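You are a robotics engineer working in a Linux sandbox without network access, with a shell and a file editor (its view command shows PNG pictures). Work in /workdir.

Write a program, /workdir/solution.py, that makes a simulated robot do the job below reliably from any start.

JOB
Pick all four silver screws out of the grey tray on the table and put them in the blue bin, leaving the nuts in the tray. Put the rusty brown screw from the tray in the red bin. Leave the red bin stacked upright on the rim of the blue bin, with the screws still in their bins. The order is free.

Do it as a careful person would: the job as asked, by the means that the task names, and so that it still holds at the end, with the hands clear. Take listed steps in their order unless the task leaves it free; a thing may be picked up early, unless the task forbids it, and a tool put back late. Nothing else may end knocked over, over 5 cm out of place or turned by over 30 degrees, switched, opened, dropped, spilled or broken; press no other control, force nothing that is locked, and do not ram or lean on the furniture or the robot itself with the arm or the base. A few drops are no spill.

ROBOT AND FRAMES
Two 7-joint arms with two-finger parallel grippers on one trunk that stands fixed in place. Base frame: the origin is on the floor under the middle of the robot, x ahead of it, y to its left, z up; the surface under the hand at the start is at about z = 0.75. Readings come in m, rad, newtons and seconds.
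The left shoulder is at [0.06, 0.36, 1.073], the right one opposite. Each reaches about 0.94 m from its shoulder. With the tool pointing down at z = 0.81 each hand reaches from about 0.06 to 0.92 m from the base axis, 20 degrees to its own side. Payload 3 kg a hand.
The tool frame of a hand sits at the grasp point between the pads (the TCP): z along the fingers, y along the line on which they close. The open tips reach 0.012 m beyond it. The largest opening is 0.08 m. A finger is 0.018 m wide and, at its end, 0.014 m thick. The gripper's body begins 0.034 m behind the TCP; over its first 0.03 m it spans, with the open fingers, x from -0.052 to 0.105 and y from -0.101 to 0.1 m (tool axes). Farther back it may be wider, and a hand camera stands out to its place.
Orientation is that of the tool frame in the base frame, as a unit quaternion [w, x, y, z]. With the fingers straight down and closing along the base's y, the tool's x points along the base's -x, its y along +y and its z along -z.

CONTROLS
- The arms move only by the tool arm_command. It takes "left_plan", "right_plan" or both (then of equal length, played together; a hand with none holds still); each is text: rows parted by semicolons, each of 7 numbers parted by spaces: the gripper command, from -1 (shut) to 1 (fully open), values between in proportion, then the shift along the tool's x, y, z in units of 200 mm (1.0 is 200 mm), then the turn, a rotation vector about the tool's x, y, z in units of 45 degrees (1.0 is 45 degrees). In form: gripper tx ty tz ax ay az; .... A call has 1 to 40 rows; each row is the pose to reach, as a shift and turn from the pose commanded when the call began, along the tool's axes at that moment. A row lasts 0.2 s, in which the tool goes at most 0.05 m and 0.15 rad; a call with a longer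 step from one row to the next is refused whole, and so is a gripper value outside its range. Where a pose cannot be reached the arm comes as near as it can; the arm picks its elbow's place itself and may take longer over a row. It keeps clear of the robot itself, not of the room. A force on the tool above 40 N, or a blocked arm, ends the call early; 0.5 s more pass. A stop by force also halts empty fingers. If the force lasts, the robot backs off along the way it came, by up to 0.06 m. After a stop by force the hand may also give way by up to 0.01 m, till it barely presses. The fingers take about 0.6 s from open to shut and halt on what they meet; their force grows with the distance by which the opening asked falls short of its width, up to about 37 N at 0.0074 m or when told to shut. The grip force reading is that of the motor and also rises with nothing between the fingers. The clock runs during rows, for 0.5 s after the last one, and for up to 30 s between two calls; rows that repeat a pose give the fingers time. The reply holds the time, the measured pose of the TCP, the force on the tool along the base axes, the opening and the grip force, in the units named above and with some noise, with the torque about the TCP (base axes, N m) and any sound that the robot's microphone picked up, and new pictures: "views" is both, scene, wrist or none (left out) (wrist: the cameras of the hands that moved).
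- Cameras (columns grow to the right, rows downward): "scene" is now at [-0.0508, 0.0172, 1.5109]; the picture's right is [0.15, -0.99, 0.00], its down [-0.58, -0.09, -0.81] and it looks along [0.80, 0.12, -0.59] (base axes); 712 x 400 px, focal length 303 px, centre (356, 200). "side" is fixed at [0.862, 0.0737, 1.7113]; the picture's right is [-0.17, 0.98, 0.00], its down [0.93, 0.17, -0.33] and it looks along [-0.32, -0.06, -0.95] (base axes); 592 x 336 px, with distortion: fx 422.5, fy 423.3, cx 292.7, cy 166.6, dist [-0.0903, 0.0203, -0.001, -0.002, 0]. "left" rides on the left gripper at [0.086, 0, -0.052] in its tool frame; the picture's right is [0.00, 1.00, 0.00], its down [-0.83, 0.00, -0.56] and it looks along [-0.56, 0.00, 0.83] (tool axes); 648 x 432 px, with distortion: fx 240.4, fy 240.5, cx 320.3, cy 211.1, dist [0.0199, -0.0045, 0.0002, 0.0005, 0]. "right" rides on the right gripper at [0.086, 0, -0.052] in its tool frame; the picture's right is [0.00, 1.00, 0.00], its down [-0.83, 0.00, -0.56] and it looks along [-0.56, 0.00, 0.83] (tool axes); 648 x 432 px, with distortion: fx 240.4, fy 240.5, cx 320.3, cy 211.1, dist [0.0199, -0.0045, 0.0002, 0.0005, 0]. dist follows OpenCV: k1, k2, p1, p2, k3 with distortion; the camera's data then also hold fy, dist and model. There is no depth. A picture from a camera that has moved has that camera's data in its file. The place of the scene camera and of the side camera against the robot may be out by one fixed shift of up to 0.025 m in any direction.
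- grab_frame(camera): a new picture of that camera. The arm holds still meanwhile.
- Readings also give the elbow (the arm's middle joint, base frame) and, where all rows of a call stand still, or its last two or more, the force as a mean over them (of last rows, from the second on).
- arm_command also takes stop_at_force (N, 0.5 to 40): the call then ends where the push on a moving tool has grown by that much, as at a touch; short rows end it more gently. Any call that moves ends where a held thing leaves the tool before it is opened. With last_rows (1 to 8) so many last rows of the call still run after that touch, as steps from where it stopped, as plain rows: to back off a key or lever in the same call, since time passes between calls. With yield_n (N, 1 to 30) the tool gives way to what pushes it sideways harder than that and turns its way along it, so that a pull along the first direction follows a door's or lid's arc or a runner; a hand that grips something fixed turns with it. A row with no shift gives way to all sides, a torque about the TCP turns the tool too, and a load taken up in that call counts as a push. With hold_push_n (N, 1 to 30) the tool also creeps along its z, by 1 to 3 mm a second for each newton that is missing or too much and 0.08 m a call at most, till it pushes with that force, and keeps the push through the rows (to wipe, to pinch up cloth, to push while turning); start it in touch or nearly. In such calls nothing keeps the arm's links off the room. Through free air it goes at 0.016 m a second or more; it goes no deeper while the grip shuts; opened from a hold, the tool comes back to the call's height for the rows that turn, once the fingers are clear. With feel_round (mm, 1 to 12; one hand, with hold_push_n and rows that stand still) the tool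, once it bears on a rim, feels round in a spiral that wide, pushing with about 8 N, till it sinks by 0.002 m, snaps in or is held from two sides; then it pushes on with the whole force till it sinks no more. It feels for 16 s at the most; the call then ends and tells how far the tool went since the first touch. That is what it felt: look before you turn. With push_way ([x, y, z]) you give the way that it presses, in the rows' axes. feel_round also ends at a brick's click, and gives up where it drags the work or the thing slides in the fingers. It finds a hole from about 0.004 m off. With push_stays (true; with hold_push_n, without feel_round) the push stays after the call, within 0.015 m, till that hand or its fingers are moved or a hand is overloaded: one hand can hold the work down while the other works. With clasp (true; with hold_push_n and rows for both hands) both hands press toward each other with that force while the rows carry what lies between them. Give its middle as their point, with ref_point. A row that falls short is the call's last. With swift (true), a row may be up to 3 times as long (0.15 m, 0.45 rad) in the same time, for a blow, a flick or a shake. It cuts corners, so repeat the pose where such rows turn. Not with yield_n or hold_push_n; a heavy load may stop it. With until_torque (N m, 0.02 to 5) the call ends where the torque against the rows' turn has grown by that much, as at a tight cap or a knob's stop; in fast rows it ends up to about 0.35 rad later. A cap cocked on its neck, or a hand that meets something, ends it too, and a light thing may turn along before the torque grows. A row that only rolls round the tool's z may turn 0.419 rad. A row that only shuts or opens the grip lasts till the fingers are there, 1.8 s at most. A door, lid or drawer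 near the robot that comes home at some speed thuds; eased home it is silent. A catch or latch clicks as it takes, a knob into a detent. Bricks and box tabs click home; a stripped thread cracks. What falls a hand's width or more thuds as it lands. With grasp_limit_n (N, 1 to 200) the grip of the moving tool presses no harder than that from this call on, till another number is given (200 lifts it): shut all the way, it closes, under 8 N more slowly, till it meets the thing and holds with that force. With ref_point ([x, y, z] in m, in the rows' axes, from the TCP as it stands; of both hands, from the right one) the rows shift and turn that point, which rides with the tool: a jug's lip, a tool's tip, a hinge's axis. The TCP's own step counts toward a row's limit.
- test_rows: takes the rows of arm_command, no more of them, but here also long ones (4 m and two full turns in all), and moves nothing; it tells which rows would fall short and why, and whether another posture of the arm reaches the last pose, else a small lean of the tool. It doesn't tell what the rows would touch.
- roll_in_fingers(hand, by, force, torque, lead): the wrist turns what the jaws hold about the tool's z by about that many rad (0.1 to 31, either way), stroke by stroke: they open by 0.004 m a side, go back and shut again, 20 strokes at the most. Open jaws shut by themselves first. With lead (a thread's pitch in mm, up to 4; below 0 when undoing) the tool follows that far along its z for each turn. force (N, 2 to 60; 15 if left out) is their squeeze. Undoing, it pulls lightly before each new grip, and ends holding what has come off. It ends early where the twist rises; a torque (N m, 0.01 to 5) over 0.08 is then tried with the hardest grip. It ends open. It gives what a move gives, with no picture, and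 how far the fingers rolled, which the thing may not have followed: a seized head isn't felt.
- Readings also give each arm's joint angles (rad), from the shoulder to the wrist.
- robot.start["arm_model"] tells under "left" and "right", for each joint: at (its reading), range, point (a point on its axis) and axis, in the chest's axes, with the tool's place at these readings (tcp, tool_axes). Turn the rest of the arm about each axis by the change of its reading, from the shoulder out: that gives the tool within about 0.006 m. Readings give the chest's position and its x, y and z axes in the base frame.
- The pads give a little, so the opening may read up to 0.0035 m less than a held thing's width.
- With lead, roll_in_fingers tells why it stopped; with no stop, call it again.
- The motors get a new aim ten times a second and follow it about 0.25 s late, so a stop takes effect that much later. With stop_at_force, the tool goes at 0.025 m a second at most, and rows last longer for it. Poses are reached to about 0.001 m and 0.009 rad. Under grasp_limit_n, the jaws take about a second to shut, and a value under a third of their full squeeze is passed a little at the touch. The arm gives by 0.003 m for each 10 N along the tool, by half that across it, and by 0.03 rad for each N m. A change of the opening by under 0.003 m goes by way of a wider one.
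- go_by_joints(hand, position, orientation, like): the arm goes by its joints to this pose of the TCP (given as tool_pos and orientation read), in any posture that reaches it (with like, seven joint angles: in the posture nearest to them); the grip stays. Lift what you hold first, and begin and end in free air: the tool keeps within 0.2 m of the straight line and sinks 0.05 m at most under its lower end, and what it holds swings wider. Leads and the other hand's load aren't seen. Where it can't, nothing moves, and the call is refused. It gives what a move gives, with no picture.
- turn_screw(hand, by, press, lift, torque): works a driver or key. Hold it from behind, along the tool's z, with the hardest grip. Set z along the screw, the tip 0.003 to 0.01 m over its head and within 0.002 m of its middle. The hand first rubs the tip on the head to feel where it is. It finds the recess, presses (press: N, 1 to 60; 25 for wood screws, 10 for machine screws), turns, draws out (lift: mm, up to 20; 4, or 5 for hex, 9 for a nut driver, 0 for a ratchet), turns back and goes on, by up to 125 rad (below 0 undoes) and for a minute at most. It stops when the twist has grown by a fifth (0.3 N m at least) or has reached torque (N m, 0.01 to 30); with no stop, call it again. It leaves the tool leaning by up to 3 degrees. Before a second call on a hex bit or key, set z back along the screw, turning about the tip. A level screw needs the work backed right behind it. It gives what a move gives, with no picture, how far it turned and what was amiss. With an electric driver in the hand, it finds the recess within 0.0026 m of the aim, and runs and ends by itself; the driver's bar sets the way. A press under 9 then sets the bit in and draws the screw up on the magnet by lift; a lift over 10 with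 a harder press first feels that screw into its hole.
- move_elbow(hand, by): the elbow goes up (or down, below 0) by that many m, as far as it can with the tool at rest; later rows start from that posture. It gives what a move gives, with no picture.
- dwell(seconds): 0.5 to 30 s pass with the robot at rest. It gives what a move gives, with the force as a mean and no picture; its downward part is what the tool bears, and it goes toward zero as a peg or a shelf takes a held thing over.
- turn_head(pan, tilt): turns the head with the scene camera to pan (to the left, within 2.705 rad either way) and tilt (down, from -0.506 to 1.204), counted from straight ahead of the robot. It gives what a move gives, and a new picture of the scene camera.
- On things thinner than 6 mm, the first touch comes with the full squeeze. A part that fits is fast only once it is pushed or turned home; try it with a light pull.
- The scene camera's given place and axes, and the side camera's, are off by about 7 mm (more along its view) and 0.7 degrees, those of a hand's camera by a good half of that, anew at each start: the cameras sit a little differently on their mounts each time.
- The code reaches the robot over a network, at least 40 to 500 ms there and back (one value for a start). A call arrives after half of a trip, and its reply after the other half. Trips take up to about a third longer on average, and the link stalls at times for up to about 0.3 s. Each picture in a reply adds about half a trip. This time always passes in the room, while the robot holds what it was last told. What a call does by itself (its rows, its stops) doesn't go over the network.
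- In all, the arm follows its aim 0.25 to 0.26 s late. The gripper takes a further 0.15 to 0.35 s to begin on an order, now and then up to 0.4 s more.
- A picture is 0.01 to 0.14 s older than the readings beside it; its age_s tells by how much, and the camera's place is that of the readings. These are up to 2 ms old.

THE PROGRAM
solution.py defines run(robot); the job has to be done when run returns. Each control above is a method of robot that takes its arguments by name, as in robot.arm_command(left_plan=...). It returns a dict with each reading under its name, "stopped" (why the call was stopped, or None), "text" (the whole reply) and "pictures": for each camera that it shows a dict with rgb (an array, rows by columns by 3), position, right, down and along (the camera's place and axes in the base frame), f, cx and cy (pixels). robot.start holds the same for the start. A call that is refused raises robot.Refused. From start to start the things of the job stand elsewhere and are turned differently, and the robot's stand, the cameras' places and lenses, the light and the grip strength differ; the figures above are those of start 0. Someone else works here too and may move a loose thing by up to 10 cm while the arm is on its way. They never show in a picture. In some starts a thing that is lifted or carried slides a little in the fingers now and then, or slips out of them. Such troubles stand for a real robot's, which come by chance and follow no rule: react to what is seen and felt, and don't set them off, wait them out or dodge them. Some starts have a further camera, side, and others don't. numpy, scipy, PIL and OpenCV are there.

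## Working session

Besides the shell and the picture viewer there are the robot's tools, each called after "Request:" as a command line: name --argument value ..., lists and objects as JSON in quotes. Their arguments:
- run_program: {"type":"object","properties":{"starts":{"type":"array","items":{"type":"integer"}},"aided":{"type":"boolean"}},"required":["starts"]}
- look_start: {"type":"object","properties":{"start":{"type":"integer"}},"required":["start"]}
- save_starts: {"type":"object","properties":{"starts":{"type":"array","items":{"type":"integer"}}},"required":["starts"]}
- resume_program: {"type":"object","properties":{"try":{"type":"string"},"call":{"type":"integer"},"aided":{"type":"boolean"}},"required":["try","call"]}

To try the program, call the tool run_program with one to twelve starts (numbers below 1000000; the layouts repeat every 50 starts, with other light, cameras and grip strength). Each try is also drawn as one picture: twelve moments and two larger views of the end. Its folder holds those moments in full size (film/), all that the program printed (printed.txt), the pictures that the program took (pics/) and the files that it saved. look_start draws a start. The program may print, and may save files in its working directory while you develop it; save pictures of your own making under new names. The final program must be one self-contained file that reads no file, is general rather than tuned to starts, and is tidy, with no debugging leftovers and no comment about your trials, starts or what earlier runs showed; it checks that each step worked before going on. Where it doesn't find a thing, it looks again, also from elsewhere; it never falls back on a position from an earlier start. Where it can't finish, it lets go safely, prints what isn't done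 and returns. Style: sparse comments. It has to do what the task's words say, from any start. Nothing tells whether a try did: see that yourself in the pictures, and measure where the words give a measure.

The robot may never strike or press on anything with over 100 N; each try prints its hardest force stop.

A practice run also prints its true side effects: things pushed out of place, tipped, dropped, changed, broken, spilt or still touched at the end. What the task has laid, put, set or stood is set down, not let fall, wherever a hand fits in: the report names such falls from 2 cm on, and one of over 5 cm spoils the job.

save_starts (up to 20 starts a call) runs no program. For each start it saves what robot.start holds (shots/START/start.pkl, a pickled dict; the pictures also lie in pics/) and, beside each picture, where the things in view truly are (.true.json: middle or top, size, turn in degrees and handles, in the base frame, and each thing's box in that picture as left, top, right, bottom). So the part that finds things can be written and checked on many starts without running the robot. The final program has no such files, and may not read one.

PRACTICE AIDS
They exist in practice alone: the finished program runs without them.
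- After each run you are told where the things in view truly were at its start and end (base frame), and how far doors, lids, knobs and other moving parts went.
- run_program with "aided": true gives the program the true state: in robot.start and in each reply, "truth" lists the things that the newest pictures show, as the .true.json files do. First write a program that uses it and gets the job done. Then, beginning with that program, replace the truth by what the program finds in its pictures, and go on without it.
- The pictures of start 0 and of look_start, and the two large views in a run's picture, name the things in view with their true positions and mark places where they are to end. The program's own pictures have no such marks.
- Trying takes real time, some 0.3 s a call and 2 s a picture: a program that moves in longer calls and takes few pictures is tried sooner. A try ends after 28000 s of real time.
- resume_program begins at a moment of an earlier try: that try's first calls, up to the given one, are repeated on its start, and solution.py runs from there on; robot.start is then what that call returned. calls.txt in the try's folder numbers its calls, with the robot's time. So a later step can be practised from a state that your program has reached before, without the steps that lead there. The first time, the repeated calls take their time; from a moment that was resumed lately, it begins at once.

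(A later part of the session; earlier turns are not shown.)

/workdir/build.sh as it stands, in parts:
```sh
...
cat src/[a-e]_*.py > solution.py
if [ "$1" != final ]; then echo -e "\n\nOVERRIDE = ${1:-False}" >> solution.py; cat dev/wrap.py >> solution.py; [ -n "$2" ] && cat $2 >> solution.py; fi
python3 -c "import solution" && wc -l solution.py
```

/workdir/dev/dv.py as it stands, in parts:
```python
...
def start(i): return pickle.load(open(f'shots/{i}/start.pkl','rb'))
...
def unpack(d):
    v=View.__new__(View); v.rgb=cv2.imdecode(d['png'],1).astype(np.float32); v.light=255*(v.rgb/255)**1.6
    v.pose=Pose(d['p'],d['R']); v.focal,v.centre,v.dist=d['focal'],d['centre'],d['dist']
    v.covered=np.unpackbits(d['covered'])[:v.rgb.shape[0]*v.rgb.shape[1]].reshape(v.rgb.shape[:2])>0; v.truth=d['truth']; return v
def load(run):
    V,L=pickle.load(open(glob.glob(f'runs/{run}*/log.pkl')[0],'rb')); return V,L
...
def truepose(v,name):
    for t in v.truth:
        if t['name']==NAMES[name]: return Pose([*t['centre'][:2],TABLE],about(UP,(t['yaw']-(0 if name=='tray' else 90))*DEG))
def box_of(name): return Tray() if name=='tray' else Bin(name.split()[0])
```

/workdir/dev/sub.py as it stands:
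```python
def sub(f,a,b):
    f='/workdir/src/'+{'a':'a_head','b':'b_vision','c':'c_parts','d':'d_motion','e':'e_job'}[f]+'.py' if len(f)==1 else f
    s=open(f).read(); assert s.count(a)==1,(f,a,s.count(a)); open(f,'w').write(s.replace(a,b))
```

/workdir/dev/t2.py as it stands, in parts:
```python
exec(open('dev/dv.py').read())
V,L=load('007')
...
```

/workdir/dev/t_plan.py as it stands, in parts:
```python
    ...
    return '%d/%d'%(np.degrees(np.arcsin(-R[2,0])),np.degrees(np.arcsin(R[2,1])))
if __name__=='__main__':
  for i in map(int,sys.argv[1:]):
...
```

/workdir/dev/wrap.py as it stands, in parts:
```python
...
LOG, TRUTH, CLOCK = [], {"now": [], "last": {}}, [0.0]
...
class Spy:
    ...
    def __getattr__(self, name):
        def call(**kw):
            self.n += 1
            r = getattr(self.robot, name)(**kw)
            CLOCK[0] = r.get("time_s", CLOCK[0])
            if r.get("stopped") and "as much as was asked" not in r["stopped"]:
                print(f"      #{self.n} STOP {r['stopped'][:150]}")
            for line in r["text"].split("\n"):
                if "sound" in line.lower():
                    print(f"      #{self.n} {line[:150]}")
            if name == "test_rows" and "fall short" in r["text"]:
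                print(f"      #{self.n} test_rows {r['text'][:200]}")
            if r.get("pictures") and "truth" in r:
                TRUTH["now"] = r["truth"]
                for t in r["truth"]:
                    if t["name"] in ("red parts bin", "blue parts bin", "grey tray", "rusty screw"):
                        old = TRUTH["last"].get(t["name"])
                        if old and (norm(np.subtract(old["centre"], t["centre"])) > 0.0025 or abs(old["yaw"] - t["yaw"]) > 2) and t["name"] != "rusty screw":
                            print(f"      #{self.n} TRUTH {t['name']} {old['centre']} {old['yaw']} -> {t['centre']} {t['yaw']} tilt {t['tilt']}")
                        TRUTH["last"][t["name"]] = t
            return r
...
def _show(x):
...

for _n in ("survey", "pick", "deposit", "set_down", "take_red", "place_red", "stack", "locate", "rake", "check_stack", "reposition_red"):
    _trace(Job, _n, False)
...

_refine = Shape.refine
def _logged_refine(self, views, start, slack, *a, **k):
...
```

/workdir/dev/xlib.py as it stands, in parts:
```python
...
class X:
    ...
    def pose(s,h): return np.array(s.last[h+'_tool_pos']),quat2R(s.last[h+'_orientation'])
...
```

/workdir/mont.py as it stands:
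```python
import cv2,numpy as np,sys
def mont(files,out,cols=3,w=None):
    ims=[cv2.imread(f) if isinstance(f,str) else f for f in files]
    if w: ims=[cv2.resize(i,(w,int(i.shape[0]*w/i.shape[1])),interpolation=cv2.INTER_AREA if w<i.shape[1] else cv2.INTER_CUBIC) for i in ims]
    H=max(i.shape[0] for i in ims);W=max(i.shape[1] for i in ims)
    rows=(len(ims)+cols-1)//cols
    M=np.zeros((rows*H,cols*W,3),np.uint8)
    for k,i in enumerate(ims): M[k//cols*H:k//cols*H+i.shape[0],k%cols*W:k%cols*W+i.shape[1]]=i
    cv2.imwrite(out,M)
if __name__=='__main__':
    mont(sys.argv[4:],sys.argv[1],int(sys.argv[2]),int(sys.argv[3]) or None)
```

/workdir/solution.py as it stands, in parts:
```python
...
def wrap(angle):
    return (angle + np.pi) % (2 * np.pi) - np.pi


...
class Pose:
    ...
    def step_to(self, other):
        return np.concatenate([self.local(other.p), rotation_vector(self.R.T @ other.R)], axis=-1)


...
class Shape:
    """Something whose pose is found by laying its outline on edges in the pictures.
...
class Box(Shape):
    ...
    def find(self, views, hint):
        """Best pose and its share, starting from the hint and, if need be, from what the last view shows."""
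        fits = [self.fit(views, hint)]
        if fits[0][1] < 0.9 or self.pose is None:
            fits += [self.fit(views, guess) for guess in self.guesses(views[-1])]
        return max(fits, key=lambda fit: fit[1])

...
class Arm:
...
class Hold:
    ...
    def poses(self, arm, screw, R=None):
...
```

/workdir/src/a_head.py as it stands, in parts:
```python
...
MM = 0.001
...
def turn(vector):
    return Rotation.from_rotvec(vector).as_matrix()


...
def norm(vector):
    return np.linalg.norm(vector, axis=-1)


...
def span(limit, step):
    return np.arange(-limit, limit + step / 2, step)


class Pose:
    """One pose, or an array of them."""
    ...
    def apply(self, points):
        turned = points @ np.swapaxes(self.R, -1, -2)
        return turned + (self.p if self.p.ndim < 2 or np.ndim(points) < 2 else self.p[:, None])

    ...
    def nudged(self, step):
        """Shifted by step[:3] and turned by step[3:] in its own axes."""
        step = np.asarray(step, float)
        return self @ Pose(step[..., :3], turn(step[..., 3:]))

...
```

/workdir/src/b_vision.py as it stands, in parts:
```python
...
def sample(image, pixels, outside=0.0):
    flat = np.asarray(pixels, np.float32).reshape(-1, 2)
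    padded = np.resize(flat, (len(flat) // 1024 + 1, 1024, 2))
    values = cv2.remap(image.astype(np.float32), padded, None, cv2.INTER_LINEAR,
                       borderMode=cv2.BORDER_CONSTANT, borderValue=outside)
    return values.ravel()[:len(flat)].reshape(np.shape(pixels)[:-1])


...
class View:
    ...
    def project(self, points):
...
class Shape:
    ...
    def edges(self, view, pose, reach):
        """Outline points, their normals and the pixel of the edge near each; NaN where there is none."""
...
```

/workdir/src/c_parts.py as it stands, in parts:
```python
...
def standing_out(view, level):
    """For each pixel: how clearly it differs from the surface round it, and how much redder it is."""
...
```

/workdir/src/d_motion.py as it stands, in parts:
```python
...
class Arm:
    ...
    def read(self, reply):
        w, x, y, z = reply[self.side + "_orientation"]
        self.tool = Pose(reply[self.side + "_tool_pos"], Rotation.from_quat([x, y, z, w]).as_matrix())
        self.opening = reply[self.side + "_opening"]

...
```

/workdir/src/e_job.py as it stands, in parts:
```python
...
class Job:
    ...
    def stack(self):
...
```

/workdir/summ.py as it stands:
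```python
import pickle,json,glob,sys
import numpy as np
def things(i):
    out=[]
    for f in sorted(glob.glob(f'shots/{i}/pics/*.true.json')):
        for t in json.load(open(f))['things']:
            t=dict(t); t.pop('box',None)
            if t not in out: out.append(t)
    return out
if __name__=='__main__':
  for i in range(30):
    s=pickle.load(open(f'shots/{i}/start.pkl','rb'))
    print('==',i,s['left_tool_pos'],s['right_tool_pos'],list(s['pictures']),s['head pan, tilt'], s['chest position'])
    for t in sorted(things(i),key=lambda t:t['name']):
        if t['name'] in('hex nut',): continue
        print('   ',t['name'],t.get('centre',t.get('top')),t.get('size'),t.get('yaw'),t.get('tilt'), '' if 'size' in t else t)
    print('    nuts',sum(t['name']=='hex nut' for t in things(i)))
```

```bash
cd /workdir && for s in 1 2 4 5 6 7 8 12 13; do echo == $s; grep "TRUTH\|STOP\|sound" runs/009_start$s/trace.txt | cut -c1-170 | head -8; done; echo; grep -A40 "stack ()" runs/009_start5/trace.txt | grep -v "find \|locate" | cut -c1-170
```

```text
== 1
      #180 TRUTH red parts bin [0.343, 0.007, 0.787] 169.0 -> [0.644, 0.199, 0.888] 111.0 tilt 5
      #190 TRUTH red parts bin [0.644, 0.199, 0.888] 111.0 -> [0.644, 0.198, 0.857] 111.0 tilt 0
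== 2
      #216 TRUTH red parts bin [0.422, 0.045, 0.787] 139.0 -> [0.656, 0.021, 0.887] 90.0 tilt 5
      #226 TRUTH red parts bin [0.656, 0.021, 0.887] 90.0 -> [0.657, 0.018, 0.857] 89.0 tilt 0
== 4
      #144 TRUTH red parts bin [0.349, 0.09, 0.787] -46.0 -> [0.389, 0.162, 0.787] -45.0 tilt 0
      #208 TRUTH red parts bin [0.389, 0.162, 0.787] -45.0 -> [0.827, 0.225, 0.885] -156.0 tilt 5
      #218 TRUTH red parts bin [0.827, 0.225, 0.885] -156.0 -> [0.826, 0.223, 0.857] -156.0 tilt 0
== 5
      #225 STOP stopped in row 2 (left hand): the arm was blocked (arm near the robot's body); the commanded pose is now the measured one
      #243 STOP stopped in row 2 (left hand): the arm was blocked (arm near the robot's body); the commanded pose is now the measured one
      #281 TRUTH red parts bin [0.264, 0.131, 0.787] 27.0 -> [0.762, 0.166, 0.889] -118.0 tilt 5
      #291 TRUTH red parts bin [0.762, 0.166, 0.889] -118.0 -> [0.761, 0.163, 0.857] -118.0 tilt 0
== 6
== 7
      #198 TRUTH red parts bin [0.292, 0.263, 0.787] 8.0 -> [0.738, 0.249, 0.887] -68.0 tilt 5
      #208 TRUTH red parts bin [0.738, 0.249, 0.887] -68.0 -> [0.739, 0.247, 0.857] -68.0 tilt 0
== 8
      #186 TRUTH blue parts bin [0.777, 0.465, 0.787] -12.0 -> [0.776, 0.46, 0.787] -12.0 tilt 0
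      #506 STOP stopped in row 1 (left hand): the force on the tool passed its limit at 40 N (the readings are from after the stop); the commanded pose is now the mea
== 12
      #169 TRUTH red parts bin [0.391, 0.113, 0.787] 2.0 -> [0.693, 0.184, 0.888] 35.0 tilt 5
      #179 TRUTH red parts bin [0.693, 0.184, 0.888] 35.0 -> [0.692, 0.184, 0.857] 35.0 tilt 0
== 13
      #128 TRUTH blue parts bin [0.634, 0.315, 0.787] -43.0 -> [0.631, 0.313, 0.787] -43.0 tilt 0
      #171 TRUTH red parts bin [0.365, 0.278, 0.787] -103.0 -> [0.632, 0.317, 0.888] -44.0 tilt 5
      #181 TRUTH blue parts bin [0.631, 0.313, 0.787] -43.0 -> [0.629, 0.315, 0.787] -43.0 tilt 0
      #181 TRUTH red parts bin [0.632, 0.317, 0.888] -44.0 -> [0.63, 0.316, 0.859] -44.0 tilt 4

[355s] stack ()
[386s] take_red ()
      #220 test_rows left hand would fall short: row 16, 17, 18, 19, 20 (row 16: joint 4, 7 at its end (1 is at the shoulder); short by 0.002 m and 2.077 rad; another pos
    refine red bin (v62) step [-0.6891 -1.938   0.      0.      0.      6.5298] share 0.87
      #225 STOP stopped in row 2 (left hand): the arm was blocked (arm near the robot's body); the commanded pose is now the measured one
    feel left ([0.2969 0.1645 0.801 ] yaw 117.0 p/r 0.0/0.0, 3) -> True at [0.2966 0.1642 0.8106] yaw 116.9 p/r 0.2/-0.1
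the fingers met the red bin's rim
[393s] stack ()
[416s] take_red ()
      #238 test_rows left hand would fall short: row 16, 17, 18, 19, 20 (row 16: joint 4, 7 at its end (1 is at the shoulder); short by 0.002 m and 1.937 rad; another pos
    refine red bin (v67) step [-0.4727 -3.7556  0.      0.      0.     -3.7714] share 0.84
      #243 STOP stopped in row 2 (left hand): the arm was blocked (arm near the robot's body); the commanded pose is now the measured one
    feel left ([0.2987 0.1639 0.801 ] yaw 116.9 p/r 0.0/0.0, 3) -> True at [0.2959 0.1646 0.8142] yaw 116.7 p/r -0.4/-0.4
the fingers met the red bin's rim
[424s] stack ()
[447s] take_red ()
      #256 test_rows left hand would fall short: row 16, 17, 18, 19, 20 (row 16: joint 4, 7 at its end (1 is at the shoulder); short by 0.002 m and 1.937 rad; another pos
    refine red bin (v72) step [ -0.3374  -3.6338   0.       0.       0.     -18.3686] share 0.49
the red bin has moved
[450s] stack ()
[473s] take_red ()
      #272 test_rows left hand would fall short: row 16, 17, 18, 19, 20 (row 16: joint 4, 7 at its end (1 is at the shoulder); short by 0.002 m and 1.937 rad; another pos
    refine red bin (v77) step [ -0.3118  -3.8044   0.       0.       0.     -10.9042] share 0.71
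    feel left ([0.2989 0.164  0.801 ] yaw 117.0 p/r 0.0/0.0, 3) -> False at [0.2988 0.1635 0.7994] yaw 117.1 p/r -0.1/0.1
    set_grip left (0) -> 0.008
[484s] place_red (left, [-0.012   0.0432  0.051 ] yaw 180.0 p/r 0.0/0.0)
      #281 TRUTH red parts bin [0.264, 0.131, 0.787] 27.0 -> [0.762, 0.166, 0.889] -118.0 tilt 5
    feel left ([0.752  0.1205 0.8657] yaw -28.2 p/r 0.0/-5.0, 2) -> True at [0.7525 0.122  0.8689] yaw -28.3 p/r 0.2/-5.0
ledge True 0.06776220104015583
    feel left ([0.7497 0.1161 0.8709] yaw -28.2 p/r 0.0/-5.0, 6) -> False at [0.7503 0.1151 0.8708] yaw -28.3 p/r 0.1/-5.1
    feel left ([0.7518 0.12   0.8708] yaw -28.2 p/r 0.0/0.0, 4) -> False at [0.7511 0.1186 0.8702] yaw -28.4 p/r -0.1/0.2
    feel left ([0.7518 0.12   0.8658] yaw -28.2 p/r 0.0/0.0, 2) -> True at [0.7524 0.1191 0.8691] yaw -28.4 p/r -0.1/0.2
seated True 0.0681053201733751
    set_grip left (0.0320) -> 0.0323
      #291 TRUTH red parts bin [0.762, 0.166, 0.889] -118.0 -> [0.761, 0.163, 0.857] -118.0 tilt 0
    refine red bin (v79, v80) step [  0.7917   3.2791  -3.4279  19.4092 -39.0919   9.2404] share 0.51
stack 0.5074946466809421 [ 0.0008  0.0033 -0.0034  0.0194 -0.0391  0.0092]
```

```bash
cd /workdir && for s in 1 2 4 5 6 7 8 11 12 13; do grep calibrate runs/009_start$s/trace.txt | cut -c15-100 | tr '\n' ' '; echo; done; echo == 6; grep -v "find \|locate" runs/009_start6/trace.txt | cut -c1-230 | sed -n 3,50p | grep -v "set_grip\|refine"
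```

```text
left () -> [ 0.0013 -0.0013 -0.0135 -0.0007 -0.0046 -0.0134] right () -> [-0.003  -0.0014 -0.0017  0.0002  0.0003 -0.0005] 
left () -> [-0.0007 -0.002  -0.0058  0.0001 -0.0014 -0.0062] right () -> [ 0.0002 -0.002   0.0065  0.0026  0.0012  0.0012] 
left () -> [ 0.0004 -0.001  -0.0003 -0.0002 -0.0038 -0.0049] right () -> [-0.0013  0.003  -0.0021 -0.0006 -0.0005  0.001 ] 
left () -> [-0.0023  0.0003  0.0029 -0.0032 -0.0042 -0.002 ] right () -> [-0.0018 -0.0012  0.0032  0.0008  0.0012  0.003 ] 
left () -> [ 0.     -0.006  -0.0074  0.0003  0.0017  0.0023] right () -> [ 0.0042 -0.0018  0.0048  0.0006  0.001  -0.0022] 
left () -> [ 0.0013  0.0017  0.0012 -0.0004 -0.0018 -0.0061] right () -> [-0.0046 -0.0007 -0.0062 -0.0007 -0.0043 -0.002 ] 
left () -> [ 0.0026  0.0028 -0.0037 -0.002  -0.0008 -0.0024] right () -> [ 0.0004 -0.0005 -0.0019  0.0004  0.0023  0.0032] 
left () -> [-0.006   0.0012 -0.0047 -0.0022 -0.0031 -0.0059] right () -> [-0.0004 -0.0001 -0.0047 -0.0017 -0.0019 -0.0037] 
left () -> [-0.0029 -0.0009 -0.0032 -0.0006  0.0016  0.0023] right () -> [ 0.0002 -0.0016 -0.0013  0.0003  0.0033  0.0058] 
left () -> [ 0.007  -0.0003 -0.0034 -0.0005  0.0004  0.0026] right () -> [ 0.0044 -0.0035  0.0082  0.0032  0.0028 -0.0006] 
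== 6
[41s] survey ()
    scan (v9, v10, v11) nuts 3 | lying/silver/0@[ 0.688 -0.023]:0.78 err 1.0 | standing/silver/0@[ 0.76  -0.023]:0.68 err 0.8 | lying/silver/0@[ 0.808 -0.023]:0.67 err 1.0 | standing/silver/0@[0.7   0.097]:0.66 err 0.8 | lying/rus
[65s] pick (lying/silver/0@[ 0.688 -0.023]:0.78)
    plan_pick  (lying/silver/0@[ 0.688 -0.023]:0.78) -> (left, hold(open 0.016, along -0.002))
    scan (v12, v13) nuts 0 | lying/silver/0@[ 0.689 -0.022]:0.70 err 0.9 | lying/rusty/0@[0.69  0.037]:0.42 err 2.0
    plan_pick  (lying/silver/0@[ 0.689 -0.022]:0.70) -> (left, hold(open 0.016, along -0.002))
    scan (v14) nuts 0 | lying/silver/0@[ 0.689 -0.023]:0.76 err 1.2
    feel left ([ 0.6868 -0.0216  0.8252] yaw 180.0 p/r -0.0/-6.0) -> True at [ 0.6864 -0.0216  0.8284] yaw -180.0 p/r 0.2/-5.8
[88s] deposit (left, blue bin)
    feel left ([0.7373 0.3709 0.7792] yaw -164.1 p/r 10.0/-7.9, 3) -> False at [0.7381 0.3723 0.7792] yaw -164.0 p/r 9.9/-8.0
[103s] pick (standing/silver/0@[ 0.76  -0.023]:0.68)
    plan_pick  (standing/silver/0@[ 0.76  -0.023]:0.68) -> (left, hold(open 0.022, along -0.008))
      #57 test_rows left hand would fall short: row 30, 31, 32 (row 30: joint 7 at its end (1 is at the shoulder); short by 0.001 m and 1.518 rad; another posture of the arm reaches the last pose)
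    scan (v17, v18) nuts 0 | standing/silver/0@[ 0.76  -0.024]:0.80 err 0.8 | lying/silver/0@[ 0.81  -0.023]:0.67 err 2.0
no hand can take hold of the screw
[115s] pick (lying/silver/0@[ 0.808 -0.023]:0.67)
    plan_pick  (lying/silver/0@[ 0.808 -0.023]:0.67) -> (left, hold(open 0.017, along 0.009000000000000001))
    scan (v19, v20) nuts 0 | standing/silver/0@[ 0.759 -0.023]:0.84 err 1.2 | lying/silver/0@[ 0.809 -0.022]:0.74 err 0.9
    plan_pick  (lying/silver/0@[ 0.809 -0.022]:0.74) -> (left, hold(open 0.017, along 0.009000000000000001))
    scan (v21) nuts 0 | lying/silver/0@[ 0.809 -0.022]:0.72 err 0.9
    feel left ([ 0.82   -0.0199  0.8283] yaw 180.0 p/r 17.0/-8.6) -> True at [ 0.8198 -0.02    0.8317] yaw 179.9 p/r 16.6/-8.4
[135s] deposit (left, blue bin)
    feel left ([0.7277 0.3826 0.7831] yaw -164.1 p/r -0.0/-0.0, 3) -> False at [0.7288 0.3811 0.7822] yaw -164.3 p/r -0.0/-0.2
[149s] pick (standing/silver/0@[0.7   0.097]:0.66)
    plan_pick  (standing/silver/0@[0.7   0.097]:0.66) -> (left, hold(open 0.022, along -0.008))
    scan (v24, v25) nuts 0 | standing/silver/0@[0.7   0.096]:0.76 err 0.8 | lying/rusty/0@[0.688 0.037]:0.65 err 1.6
    plan_pick  (standing/silver/0@[0.7   0.096]:0.76) -> (left, hold(open 0.022, along -0.008))
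    scan (v26) nuts 0 | standing/silver/0@[0.701 0.097]:0.92 err 0.8 | standing/silver/0@[0.697 0.09 ]:0.41 FALSE
    feel left ([0.7008 0.0972 0.835 ] yaw 60.0 p/r -0.0/0.0) -> False at [0.6995 0.098  0.8356] yaw 60.0 p/r 0.1/-0.2
[168s] deposit (left, blue bin)
    feel left ([0.724  0.375  0.7865] yaw 31.0 p/r -0.0/-0.0, 3) -> False at [0.723  0.3742 0.7856] yaw 30.9 p/r -0.1/0.0
[182s] survey ()
    scan (v29, v30, v31) nuts 2 | standing/silver/0@[ 0.76  -0.024]:0.72 err 1.2 | lying/silver/240@[0.806 0.058]:0.49 FALSE | standing/silver/0@[0.798 0.093]:0.47 FALSE | lying/silver/260@[0.832 0.084]:0.46 FALSE | lying/rusty/0@
[196s] pick (standing/silver/0@[ 0.76  -0.024]:0.72)
    plan_pick  (standing/silver/0@[ 0.76  -0.024]:0.72) -> (left, hold(open 0.022, along -0.008))
    scan (v32, v33) nuts 0 | standing/silver/0@[ 0.76  -0.024]:0.79 err 1.2
no hand can take hold of the screw
[209s] survey ()
    scan (v34, v35, v36) nuts 3 | standing/silver/0@[ 0.76  -0.025]:0.72 err 2.2 | lying/silver/250@[0.832 0.083]:0.54 FALSE | lying/rusty/0@[0.687 0.037]:0.52 err 2.4 | lying/silver/250@[0.805 0.058]:0.51 FALSE | standing/silver/
```

```bash
cd /workdir && grep -v "find \|locate\|plan_pick" runs/009_start8/trace.txt | cut -c1-170 | sed -n 4,62p; grep -B6 -A3 "40 N" runs/009_start8/trace.txt | cut -c1-200
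```

```text
    scan (v11, v12, v13) nuts 3 | standing/silver/0@[0.76  0.037]:0.58 err 0.8 | standing/silver/0@[0.699 0.157]:0.46 err 1.3 | lying/silver/240@[0.831 0.145]:0.46 FALSE 
[68s] pick (standing/silver/0@[0.76  0.037]:0.58)
    scan (v14, v15) nuts 0 | standing/silver/0@[0.76  0.038]:0.72 err 0.2 | lying/silver/10@[0.809 0.038]:0.58 err 1.2
    scan (v16) nuts 0 | standing/silver/0@[0.76  0.039]:0.90 err 1.2
    feel left ([0.7597 0.0392 0.8357] yaw 75.0 p/r -0.0/1.5) -> False at [0.7595 0.0397 0.8358] yaw 75.0 p/r 0.3/1.5
    set_grip left (0) -> 0.0049
[89s] deposit (left, blue bin)
    refine blue bin (v18) step [-1.8753 -0.4808  0.      0.      0.      0.6554] share 0.84
    feel left ([0.7763 0.4258 0.7865] yaw -177.0 p/r -0.0/-0.0, 3) -> False at [0.7758 0.4257 0.7859] yaw -176.9 p/r 0.0/0.1
    set_grip left (0.0220) -> 0.0219
[107s] pick (standing/silver/0@[0.699 0.157]:0.46)
no hand can take hold of the screw
[107s] survey ()
      #75 test_rows left hand would fall short: row 31, 32, 33, 34, 35, 36, 37 (row 31: joint 7 at its end (1 is at the shoulder); short by 0.001 m and 1.466 rad; another
      #76 test_rows left hand would fall short: row 30, 31, 32, 33, 34, 35, 36, 37, 38, 39 (row 30: joint 7 at its end (1 is at the shoulder); short by 0.001 m and 1.466 
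      #77 test_rows left hand would fall short: row 30, 31, 32, 33, 34 (row 30: joint 7 at its end (1 is at the shoulder); short by 0.001 m and 1.501 rad; another posture
      #78 test_rows left hand would fall short: row 16, 17, 18, 19, 20, 21 (row 16: joint 7 at its end (1 is at the shoulder); short by 0.001 m and 1.292 rad; another pos
      #79 test_rows left hand would fall short: row 30, 31, 32 (row 30: joint 7 at its end (1 is at the shoulder); short by 0.001 m and 1.518 rad; another posture of the 
      #80 test_rows left hand would fall short: row 30, 31, 32, 33, 34, 35, 36, 37, 38, 39 (row 30: joint 7 at its end (1 is at the shoulder); short by 0.001 m and 1.361 
      #98 test_rows left hand would fall short: row 30, 31, 32, 33, 34, 35, 36, 37, 38, 39 (row 30: joint 7 at its end (1 is at the shoulder); short by 0.001 m and 1.553 
      #99 test_rows left hand would fall short: row 16, 17, 18, 19, 20, 21 (row 16: joint 7 at its end (1 is at the shoulder); short by 0.001 m and 1.414 rad; another pos
      #100 test_rows left hand would fall short: row 31, 32, 33, 34, 35, 36, 37 (row 31: joint 7 at its end (1 is at the shoulder); short by 0.001 m and 1.484 rad; anothe
      #101 test_rows left hand would fall short: row 30, 31, 32, 33, 34 (row 30: joint 7 at its end (1 is at the shoulder); short by 0.001 m and 1.518 rad; another postur
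    scan (v32, v33, v34) nuts 3 | lying/silver/0@[0.809 0.038]:0.67 err 1.3 | lying/silver/0@[0.687 0.038]:0.62 err 0.9 | standing/silver/0@[0.702 0.159]:0.58 err 2.4 | l
[186s] pick (lying/silver/0@[0.809 0.038]:0.67)
    scan (v35, v36) nuts 0 | lying/silver/0@[0.808 0.038]:0.72 err 0.6
    scan (v37) nuts 0 | lying/silver/0@[0.808 0.038]:0.69 err 0.6
    feel left ([0.8198 0.0395 0.8274] yaw 180.0 p/r 12.0/-7.3) -> True at [0.8204 0.0393 0.8306] yaw 180.0 p/r 12.0/-7.1
    set_grip left (0) -> 0.0097
[207s] deposit (left, blue bin)
    refine blue bin (v39) step [-2.2623 -0.8392  0.      0.      0.     -0.5543] share 0.91
    feel left ([0.7693 0.4419 0.7778] yaw 168.0 p/r 10.0/7.9, 3) -> True at [0.7698 0.4416 0.7901] yaw 167.8 p/r 10.0/7.8
the hand met something over the blue bin
[221s] deposit (left, blue bin)
    refine blue bin (v41) step [-2.1252 -1.0333  0.      0.      0.     -0.9129] share 0.93
    feel left ([0.7694 0.4419 0.7778] yaw 168.0 p/r 10.0/7.9, 3) -> True at [0.7704 0.442  0.7904] yaw 168.0 p/r 10.1/7.9
the hand met something over the blue bin
[234s] deposit (left, blue bin)
    refine blue bin (v43) step [-2.2292 -0.4661  0.      0.      0.     -1.8649] share 0.92
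    feel left ([0.7691 0.4419 0.7778] yaw 168.0 p/r 10.0/7.9, 3) -> True at [0.7681 0.4422 0.7901] yaw 167.9 p/r 10.0/8.0
the hand met something over the blue bin
[248s] set_down (left, [0.0115 0.0016 0.0164] yaw 180.0 p/r 12.0/-7.3)
    feel left ([ 0.4115 -0.0015  0.7624] yaw 165.0 p/r 12.0/-7.3) -> True at [ 0.412  -0.0027  0.7661] yaw 165.2 p/r 11.8/-7.5
    set_grip left (0.0220) -> 0.0216
[263s] pick (lying/silver/0@[0.687 0.038]:0.62)
    scan (v45, v46) nuts 0 | lying/silver/0@[0.689 0.039]:0.63 err 1.7 | lying/rusty/0@[0.691 0.098]:0.42 err 3.3
    scan (v47) nuts 0 | lying/silver/0@[0.689 0.039]:0.74 err 1.7
    feel left ([0.6873 0.0402 0.8252] yaw -0.0 p/r -0.0/6.0) -> True at [0.6876 0.0401 0.8287] yaw 0.2 p/r 0.0/6.0
    set_grip left (0) -> 0.0043
[283s] deposit (left, blue bin)
      #173 test_rows left hand would fall short: row 30, 31, 32, 33, 34, 35, 36, 37, 38, 39 (row 30: joint 1, 7 at its end (1 is at the shoulder); short by 0.007 m and 2.
    refine blue bin (v49) step [ 2.3878 -2.9625  0.      0.      0.      0.4307] share 0.94
    feel left ([0.7722 0.4458 0.7778] yaw 168.0 p/r 10.0/7.9, 3) -> False at [0.7715 0.4449 0.778 ] yaw 168.0 p/r 10.2/8.0
    set_grip left (0.0220) -> 0.0225
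[302s] pick (standing/silver/0@[0.702 0.159]:0.58)
      #186 TRUTH blue parts bin [0.777, 0.465, 0.787] -12.0 -> [0.776, 0.46, 0.787] -12.0 tilt 0
    scan (v50, v51) nuts 0 | standing/silver/0@[0.7   0.157]:0.71 err 1.0 | lying/rusty/10@[0.689 0.099]:0.46 err 1.1
    scan (v52) nuts 0 | standing/silver/0@[0.702 0.157]:0.90 err 2.4
    feel left ([0.7023 0.1567 0.8357] yaw 15.0 p/r -0.0/-1.5) -> False at [0.7025 0.1566 0.8359] yaw 15.2 p/r -0.4/-1.4
no hand can take hold of the screw
[862s] pick (lying/silver/170@[ 0.4 -0. ]:0.70)
    plan_pick  (lying/silver/170@[ 0.4 -0. ]:0.70) -> (left, hold(open 0.016, along -0.002))
    scan (v129, v130) nuts 0 | lying/silver/170@[ 0.401 -0.   ]:0.54 err 1.1
    plan_pick  (lying/silver/170@[ 0.401 -0.   ]:0.54) -> (left, hold(open 0.016, along -0.002))
    scan (v131) nuts 0 | lying/silver/170@[ 0.402 -0.   ]:0.59 err 2.1
      #506 STOP stopped in row 1 (left hand): the force on the tool passed its limit at 40 N (the readings are from after the stop); the commanded pose is now the mea
    feel left ([ 0.404  -0.0003  0.759 ] yaw -10.0 p/r -0.0/0.0) -> True at [ 0.4029 -0.      0.7626] yaw -10.0 p/r 0.1/-0.1
    set_grip left (0) -> 0.0043
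[892s] deposit (left, blue bin)
```

```bash
cd /workdir && cat >> dev/dv.py <<'EOF'
def sides(run,V):
    P=[(f.split('_')[-1][:-5],json.load(open(f))) for f in sorted(glob.glob(glob.glob(f'runs/{run}*/pics')[0]+'/*.json'))]
    P=[(s,np.array(j['position'])) for s,j in P if s in('left','right')]
    return [min(P,key=lambda q:norm(q[1]-d['p']))[0] if d['p'][2]<1.4 else 'scene' for d in V]
EOF
cat > dev/t3.py <<'EOF'
exec(open('dev/dv.py').read())
import copy
for s in (1,2,4,5,6,7,8,12,13):
    run=f'009_start{s}/'; V,L=load(run[:-1]+'/..//009_start%d'%s) if 0 else pickle.load(open(f'runs/009_start{s}/log.pkl','rb')); 
    P=[(f.split('_')[-1][:-5],json.load(open(f))) for f in sorted(glob.glob(f'runs/009_start{s}/pics/*.json'))]
    P=[(a,np.array(j['position'])) for a,j in P if a in('left','right')]
    S=[min(P,key=lambda q:norm(q[1]-d['p']))[0] for d in V]
    use={}
    for e in L:
        if e[0]=='refine' and e[5]>.4 and e[4][0][2]<.76 and e[1]!='tray':
            for i in e[2]: use[i]=e[1]
    for side in ('left',):
        F=[]
        for i,n in list(use.items())[:22]:
            v=unpack(V[i]); P=truepose(v,n)
            if S[i]==side and P is not None: F.append((v,P,*box_of(n).edges(v,P,6),n))
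        def res(x):
            out=[]
            for v,P,p,n,seen,name in F:
                w=copy.copy(v); w.pose=v.pose.nudged(x[:6]*MM); k=6+3*(name=='red bin')
                out.append(((w.project(P.nudged([x[k]*MM,x[k+1]*MM,0,0,0,x[k+2]*MM]).apply(p))-seen)*n).sum(1))
            return np.append(np.nan_to_num(np.concatenate(out)),x*.01)
        r=least_squares(res,np.zeros(12),loss='soft_l1',f_scale=.5)
        print(s,side,len(F),'med',np.median(abs(res(np.zeros(12)))).round(2),np.median(abs(r.fun)).round(2),r.x[:6].round(1),r.x[6:].round(1))
EOF
python3 dev/t3.py
```

```text
1 left 19 med 1.0 0.34 [-0.1  1.3  1.4  0.2 -0.8  5.4] [ 0.  -0.4 -7.1 -0.2 -0.4  1.3]
2 left 8 med 0.87 0.25 [ 0.3  1.1  1.1  2.3  2.4 -5.6] [ 0.2 -0.2  9.7  0.1 -0.1  4.7]
4 left 19 med 0.84 0.28 [-0.2  1.2  0.7  2.4  0.9  4.3] [ 0.4  0.7 -9.2  0.1 -0.2 -0.3]
5 left 22 med 2.48 0.28 [ 1.5  0.9  0.9 -7.7 -3.9  8.5] [ -0.   -0.6  -2.8  -0.8  -0.1 -10.6]
6 left 10 med 1.45 0.4 [-1.7  1.4  0.3  0.8  7.6 -4.7] [-1.4  0.7  7.8  0.1  0.7  4.3]
7 left 20 med 1.14 0.39 [-0.5  0.2  0.3 -4.4  7.1 -6.2] [-0.6 -0.4  2.8 -0.2  0.8 14.3]
8 left 22 med 1.42 0.5 [-0.3  0.8  1.4 -3.8  1.2  3.3] [-0.2  0.7 -5.8  0.   0.4 -7.4]
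12 left 11 med 0.98 0.36 [-0.2  0.6  1.1 -1.4  3.8 -5.3] [-0.1 -0.5  6.8  0.5  0.1  5.2]
13 left 17 med 1.47 0.3 [-0.5  1.3  1.4  0.3  2.5 -4.7] [-0.4 -0.1  0.6  0.3 -0.3  1.8]
```

```bash
cd /workdir && python3 - <<'EOF'
import sys; sys.path.insert(0,'dev')
from sub import sub
sub('dev/wrap.py','''            CLOCK[0] = r.get''','''            if name == "arm_command":
                side = "left" if "left_plan" in kw else "right"
                LOG.append(("move", self.n, side, r[side + "_tool_pos"], r[side + "_orientation"], r[side + "_joint angles"], r[side + "_elbow"], r[side + "_opening"], r[side + "_wrist_force"], r["text"][:r["text"].find("time_s")]))
            CLOCK[0] = r.get''')
sub('dev/wrap.py','''_refine = Shape.refine''','''_follow = Arm.follow
def _logged_follow(self, poses, **k):
    try:
        return _follow(self, poses, **k)
    except Trouble:
        print(f"      SHORT {_show(poses[-1])} err {poses[-1].step_to(self.tool) * 1000} {LOG[-1][5:7] + LOG[-1][9:]}")
        raise
Arm.follow = _logged_follow

_refine = Shape.refine''')
EOF
cat > /tmp/probe.py <<'EOF'
def run(robot):
    s=robot.start
    print(s['text'][:420])
    r=robot.dwell(seconds=2)
    print({k:v for k,v in r.items() if k.startswith('left') and ('pos' in k or 'ori' in k or 'joint' in k or 'elbow' in k)})
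EOF
cp /tmp/probe.py solution.py; sed -n 68,76p runs/009_start8/calls.txt; grep -n "" runs/009_start7/calls.txt | sed -n 40,56p | tr '\n' ';'; python3 -c "
import pickle;s=pickle.load(open('shots/0/start.pkl','rb'));print(s['arm_model']['left'])"
```

```text
68 123.7 s grab_frame
69 124.4 s test_rows
70 126.0 s arm_command
71 126.2 s grab_frame
72 126.5 s test_rows
73 131.0 s arm_command
74 131.1 s grab_frame
75 131.8 s test_rows
76 131.9 s test_rows
40:40 94.6 s grab_frame;41:41 95.5 s arm_command;42:42 97.6 s arm_command;43:43 99.3 s arm_command;44:44 100.1 s arm_command;45:45 100.3 s test_rows;46:46 104.2 s arm_command;47:47 104.4 s test_rows;48:48 105.6 s arm_command;49:49 105.6 s grab_frame;50:50 106.2 s test_rows;51:51 109.9 s arm_command;52:52 110.1 s test_rows;53:53 111.7 s arm_command;54:54 111.7 s grab_frame;55:55 112.6 s test_rows;56:56 114.1 s arm_command;{'at': [0.11205, -0.1679, 0.08517, 2.25863, 0.01641, 1.05034, 0.1878], 'range': [[-2.86234, 2.86234], [-1.72788, 1.72788], [-2.86234, 2.86234], [0.10472, 3.03687], [-2.86234, 2.86234], [-0.57596, 3.12414], [-3.64774, 2.07694]], 'point': [[0.06, 0.36, 0.0], [0.06, 0.36, 0.0], [0.0075, 0.3659, 0.3116], [0.0873, 0.3499, 0.3253], [0.4546, 0.2786, 0.2059], [0.4546, 0.2786, 0.2059], [0.5411, 0.2622, 0.0989]], 'axis': [[0.0, 0.0, -1.0], [0.1119, 0.9937, 0.0], [0.166, -0.0187, -0.9859], [0.1949, 0.9807, 0.0142], [-0.8523, 0.1621, 0.4973], [0.1869, 0.9824, 0.0], [0.0, 0.0, 1.0]], 'slides': [False, False, False, False, False, False, False], 'tcp': [0.5411, 0.2622, -0.0011], 'tool_axes': [[-1.0, 0.0002, 0.0], [0.0002, 1.0, 0.0], [0.0, 0.0, -1.0]]}
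```

Request:
resume_program --try "009_start11" --call 21 --aided true

```text
start 11: the program ran to its end; ended at 43 s after 1 calls; force stops 0; side effects: none; picture: runs/010_start11/film.png
truly, at the start (base frame, m): button head screw middle [0.653, -0.14, 0.826], turned -90.0 degrees; blue parts bin middle [0.707, 0.139, 0.787], turned 71.0 degrees; button head screw middle [0.641, -0.26, 0.819], turned -90.0 degrees; button head screw middle [0.713, -0.26, 0.826], turned -90.0 degrees; button head screw middle [0.761, -0.26, 0.819], turned -90.0 degrees; rusty screw middle [0.641, -0.2, 0.819], turned -90.0 degrees; red parts bin middle [0.501, 0.198, 0.787], turned -143.0 degrees; blue bin's stacking rim top [0.706, 0.14, 0.819], turned 71.0 degrees; hex nut middle [0.729, -0.168, 0.817], turned -105.0 degrees; grey tray middle [0.703, -0.2, 0.809], turned -90.0 degrees; hex nut middle [0.738, -0.187, 0.817], turned -71.0 degrees; foam insert middle [0.703, -0.2, 0.784], turned -90.0 degrees; hex nut middle [0.755, -0.185, 0.817], turned -48.0 degrees; hex nut middle [0.751, -0.143, 0.817], turned -62.0 degrees; hex nut middle [0.76, -0.174, 0.817], turned -85.0 degrees; hex nut middle [0.758, -0.128, 0.817], turned -39.0 degrees
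truly, at the end (base frame, m): button head screw middle [0.653, -0.14, 0.826], turned -90.0 degrees; blue parts bin middle [0.707, 0.139, 0.787], turned 71.0 degrees; button head screw middle [0.641, -0.26, 0.819], turned -90.0 degrees; button head screw middle [0.713, -0.26, 0.826], turned -90.0 degrees; button head screw middle [0.761, -0.26, 0.819], turned -90.0 degrees; rusty screw middle [0.641, -0.2, 0.819], turned -90.0 degrees; red parts bin middle [0.501, 0.198, 0.787], turned -143.0 degrees; blue bin's stacking rim top [0.706, 0.14, 0.819], turned 71.0 degrees; hex nut middle [0.758, -0.128, 0.817], turned -39.0 degrees; hex nut middle [0.751, -0.143, 0.817], turned -62.0 degrees; hex nut middle [0.787, -0.15, 0.817], turned -53.0 degrees; hex nut middle [0.78, -0.159, 0.82], turned -139.0 degrees; hex nut middle [0.729, -0.168, 0.817], turned -105.0 degrees; hex nut middle [0.76, -0.174, 0.817], turned -85.0 degrees; hex nut middle [0.815, -0.167, 0.817], turned -90.0 degrees; hex nut middle [0.755, -0.185, 0.817], turned -48.0 degrees
truly, parts that move: scale power key slides from 0 (shut) to 2 (open) mm: -0 at the start, -0 to -0 on the way, -0 at the end; scale tare key slides from 0 (shut) to 2 (open) mm: -0 at the start, -0 to -0 on the way, -0 at the end
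time_s: 40.8
left_tool_pos: [0.728, 0.1232, 0.9273]
left_orientation: [0.001, -0.131, 0.991, 0.0]
left_wrist_force: [0.0, 0.2, -0.4]
left_torque: [-0.01, -0.01, -0.02]
left_opening: 0.0803
left_gripper_force: 0.1
left_joint angles: [0.518, 0.651, -0.222, 1.515, 0.159, 0.991, 0.517]
left_elbow: [0.2908, 0.2486, 1.272]
right_tool_pos: [0.3896, -0.5618, 1.1233]
right_orientation: [-0.002, 0.151, 0.989, 0.0]
right_wrist_
{'left_tool_pos': [0.728, 0.1235, 0.9274], 'left_orientation': [0.002, -0.131, 0.991, 0.0], 'left_joint angles': [0.518, 0.651, -0.222, 1.517, 0.159, 0.99, 0.517], 'left_elbow': [0.2907, 0.2487, 1.2762]}
```

```bash
cd /workdir && cat > dev/t4.py <<'EOF'
exec(open('dev/dv.py').read())
import copy
def getlog(run):
    V,L=pickle.load(open(f'runs/{run}/log.pkl','rb'))
    P=[(f.split('_')[-1][:-5],json.load(open(f))) for f in sorted(glob.glob(f'runs/{run}/pics/*.json'))]
    P=[(a,np.array(j['position'])) for a,j in P if a in('left','right')]
    return V,L,[min(P,key=lambda q:norm(q[1]-d['p']))[0] for d in V]
BIAS=np.array([0,1.1,.9,0,0,0])*MM
C=np.array([0,.042,.091])
def tweak(x):
    R=turn(x[3:]); return Pose(x[:3]+C-R@C,R)
if __name__=='__main__':
 for s in (1,4,5,6,7,8,12,13):
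    V,L,S=getlog(f'009_start{s}')
    use={}
    for e in L:
        if e[0]=='refine' and e[5]>.4 and e[4][0][2]<.76 and e[1]!='tray':
            for i in e[2]: use[i]=e[1]
    F=[]
    for i,n in list(use.items())[:22]:
        v=unpack(V[i]); P=truepose(v,n); v.pose=v.pose.nudged(BIAS)
        if S[i]=='left' and P is not None: F.append((v,P,*box_of(n).edges(v,P,6),n))
    def gaps(F,m,y):
        out=[]
        for v,P,p,n,seen,name in F:
            w=copy.copy(v); w.pose=v.pose@tweak(m); k=3*(name=='red bin')
            out.append(((w.project(P.nudged([y[k]*MM,y[k+1]*MM,0,0,0,y[k+2]*MM]).apply(p))-seen)*n).sum(1))
        return np.nan_to_num(np.concatenate(out))
    line=f'{s}'
    for st,sr in((1e-6,1e-6),(1e-6,.005),(.0005,.005),(.001,.01)):
        sig=np.repeat([st,sr],3)
        r=least_squares(lambda x:np.append(gaps(F[:4],x[:6]*sig,x[6:]),x[:6]*1.5),np.zeros(12),loss='soft_l1',f_scale=.5); m=r.x[:6]*sig
        E=[least_squares(lambda y:np.append(gaps([f],m,y),y*.001),np.zeros(6),loss='soft_l1',f_scale=.5) for f in F[4:]]
        d=np.array([e.x[:3]+e.x[3:] for e in E])
        line+=f' | rms {np.sqrt((d[:,:2]**2).sum(1).mean()):.1f} max {norm(d[:,:2]).max():.1f} res {np.median(abs(np.concatenate([e.fun for e in E]))):.2f}'
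    print(line,(m*1000).round(1),flush=True)
EOF
python3 dev/t4.py
```

```text
1 | rms 0.9 max 2.1 res 0.31 | rms 1.0 max 2.4 res 0.31 | rms 1.3 max 2.8 res 0.32 | rms 1.5 max 2.9 res 0.31 [ 1.1  0.3  1.6  0.7 -3.  -1.7]
4 | rms 0.9 max 1.5 res 0.27 | rms 0.7 max 1.2 res 0.25 | rms 0.7 max 1.2 res 0.29 | rms 0.8 max 1.3 res 0.30 [ 0.4  0.2  0.3  3.1  1.5 -2. ]
5 | rms 1.8 max 2.8 res 0.34 | rms 0.9 max 1.6 res 0.26 | rms 1.3 max 1.9 res 0.41 | rms 1.4 max 2.1 res 0.41 [ 0.2  2.8  0.3  1.4  2.4 -1.3]
6 | rms 1.4 max 2.0 res 0.48 | rms 1.3 max 1.7 res 0.50 | rms 1.7 max 2.4 res 0.44 | rms 2.0 max 2.7 res 0.41 [-0.2  1.9  1.1  8.1  5.6 -5.5]
7 | rms 0.8 max 1.3 res 0.21 | rms 0.8 max 1.6 res 0.20 | rms 0.9 max 1.7 res 0.19 | rms 0.9 max 2.0 res 0.20 [-0.1  0.5  0.1  2.7  5.2  0.3]
8 | rms 0.9 max 2.0 res 0.27 | rms 0.8 max 1.3 res 0.28 | rms 0.9 max 1.5 res 0.29 | rms 1.2 max 1.9 res 0.28 [ -0.1   0.6   0.5  -2.9   8.  -11.5]
12 | rms 1.0 max 1.6 res 0.26 | rms 0.8 max 1.3 res 0.28 | rms 0.7 max 1.3 res 0.29 | rms 0.7 max 1.3 res 0.30 [-0.4 -0.5  0.3 -1.4  5.8  1.3]
13 | rms 0.9 max 1.2 res 0.26 | rms 0.7 max 1.0 res 0.26 | rms 0.6 max 0.9 res 0.20 | rms 0.6 max 0.9 res 0.20 [-0.3  0.1  0.4 -1.6 -0.7  2.5]
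```

```bash
cd /workdir && python3 - <<'EOF'
import sys; sys.path.insert(0,'dev')
from sub import sub
sub('b','[(9, 10.2, 8), (9, 10.2, -3)], [(7, 9.7, -4.5), (-7, 9.7, -4.5)]','[(7.6, 10.2, 8), (7.6, 10.2, -3)], [(6, 9.7, -4.4), (-8, 9.7, -4.4)]')
EOF
cat > dev/t5.py <<'EOF'
exec(open('dev/t4.py').read().split("if __name__")[0])
rows=[]
for s in (2,6,7,8,13):
    V,L,S=getlog(f'009_start{s}')
    e=[e for e in L if e[0]=='scan'][0]; c=np.array([*e[2][:2],.814])
    row=[]
    for i in e[1][:2]:
        v=unpack(V[i]); v.pose=v.pose.nudged(BIAS)
        g=np.stack(np.meshgrid(span(.11,.0005)+.02,span(.085,.0005),[.003]),-1)[:,:,0]+c
        px=v.project(g); ev,red=standing_out(v,.814)
        row+= [np.dstack([sample(v.rgb[...,k],px) for k in (2,1,0)]), np.dstack([sample(ev*255,px)]*3)]
    rows.append(np.hstack(row))
cv2.imwrite('v/a.png',np.vstack(rows))
EOF
python3 dev/t5.py
```

```text
[ WARN:0@0.799] global loadsave.cpp:1063 imwrite_ Unsupported depth image for selected encoder is fallbacked to CV_8U.
```

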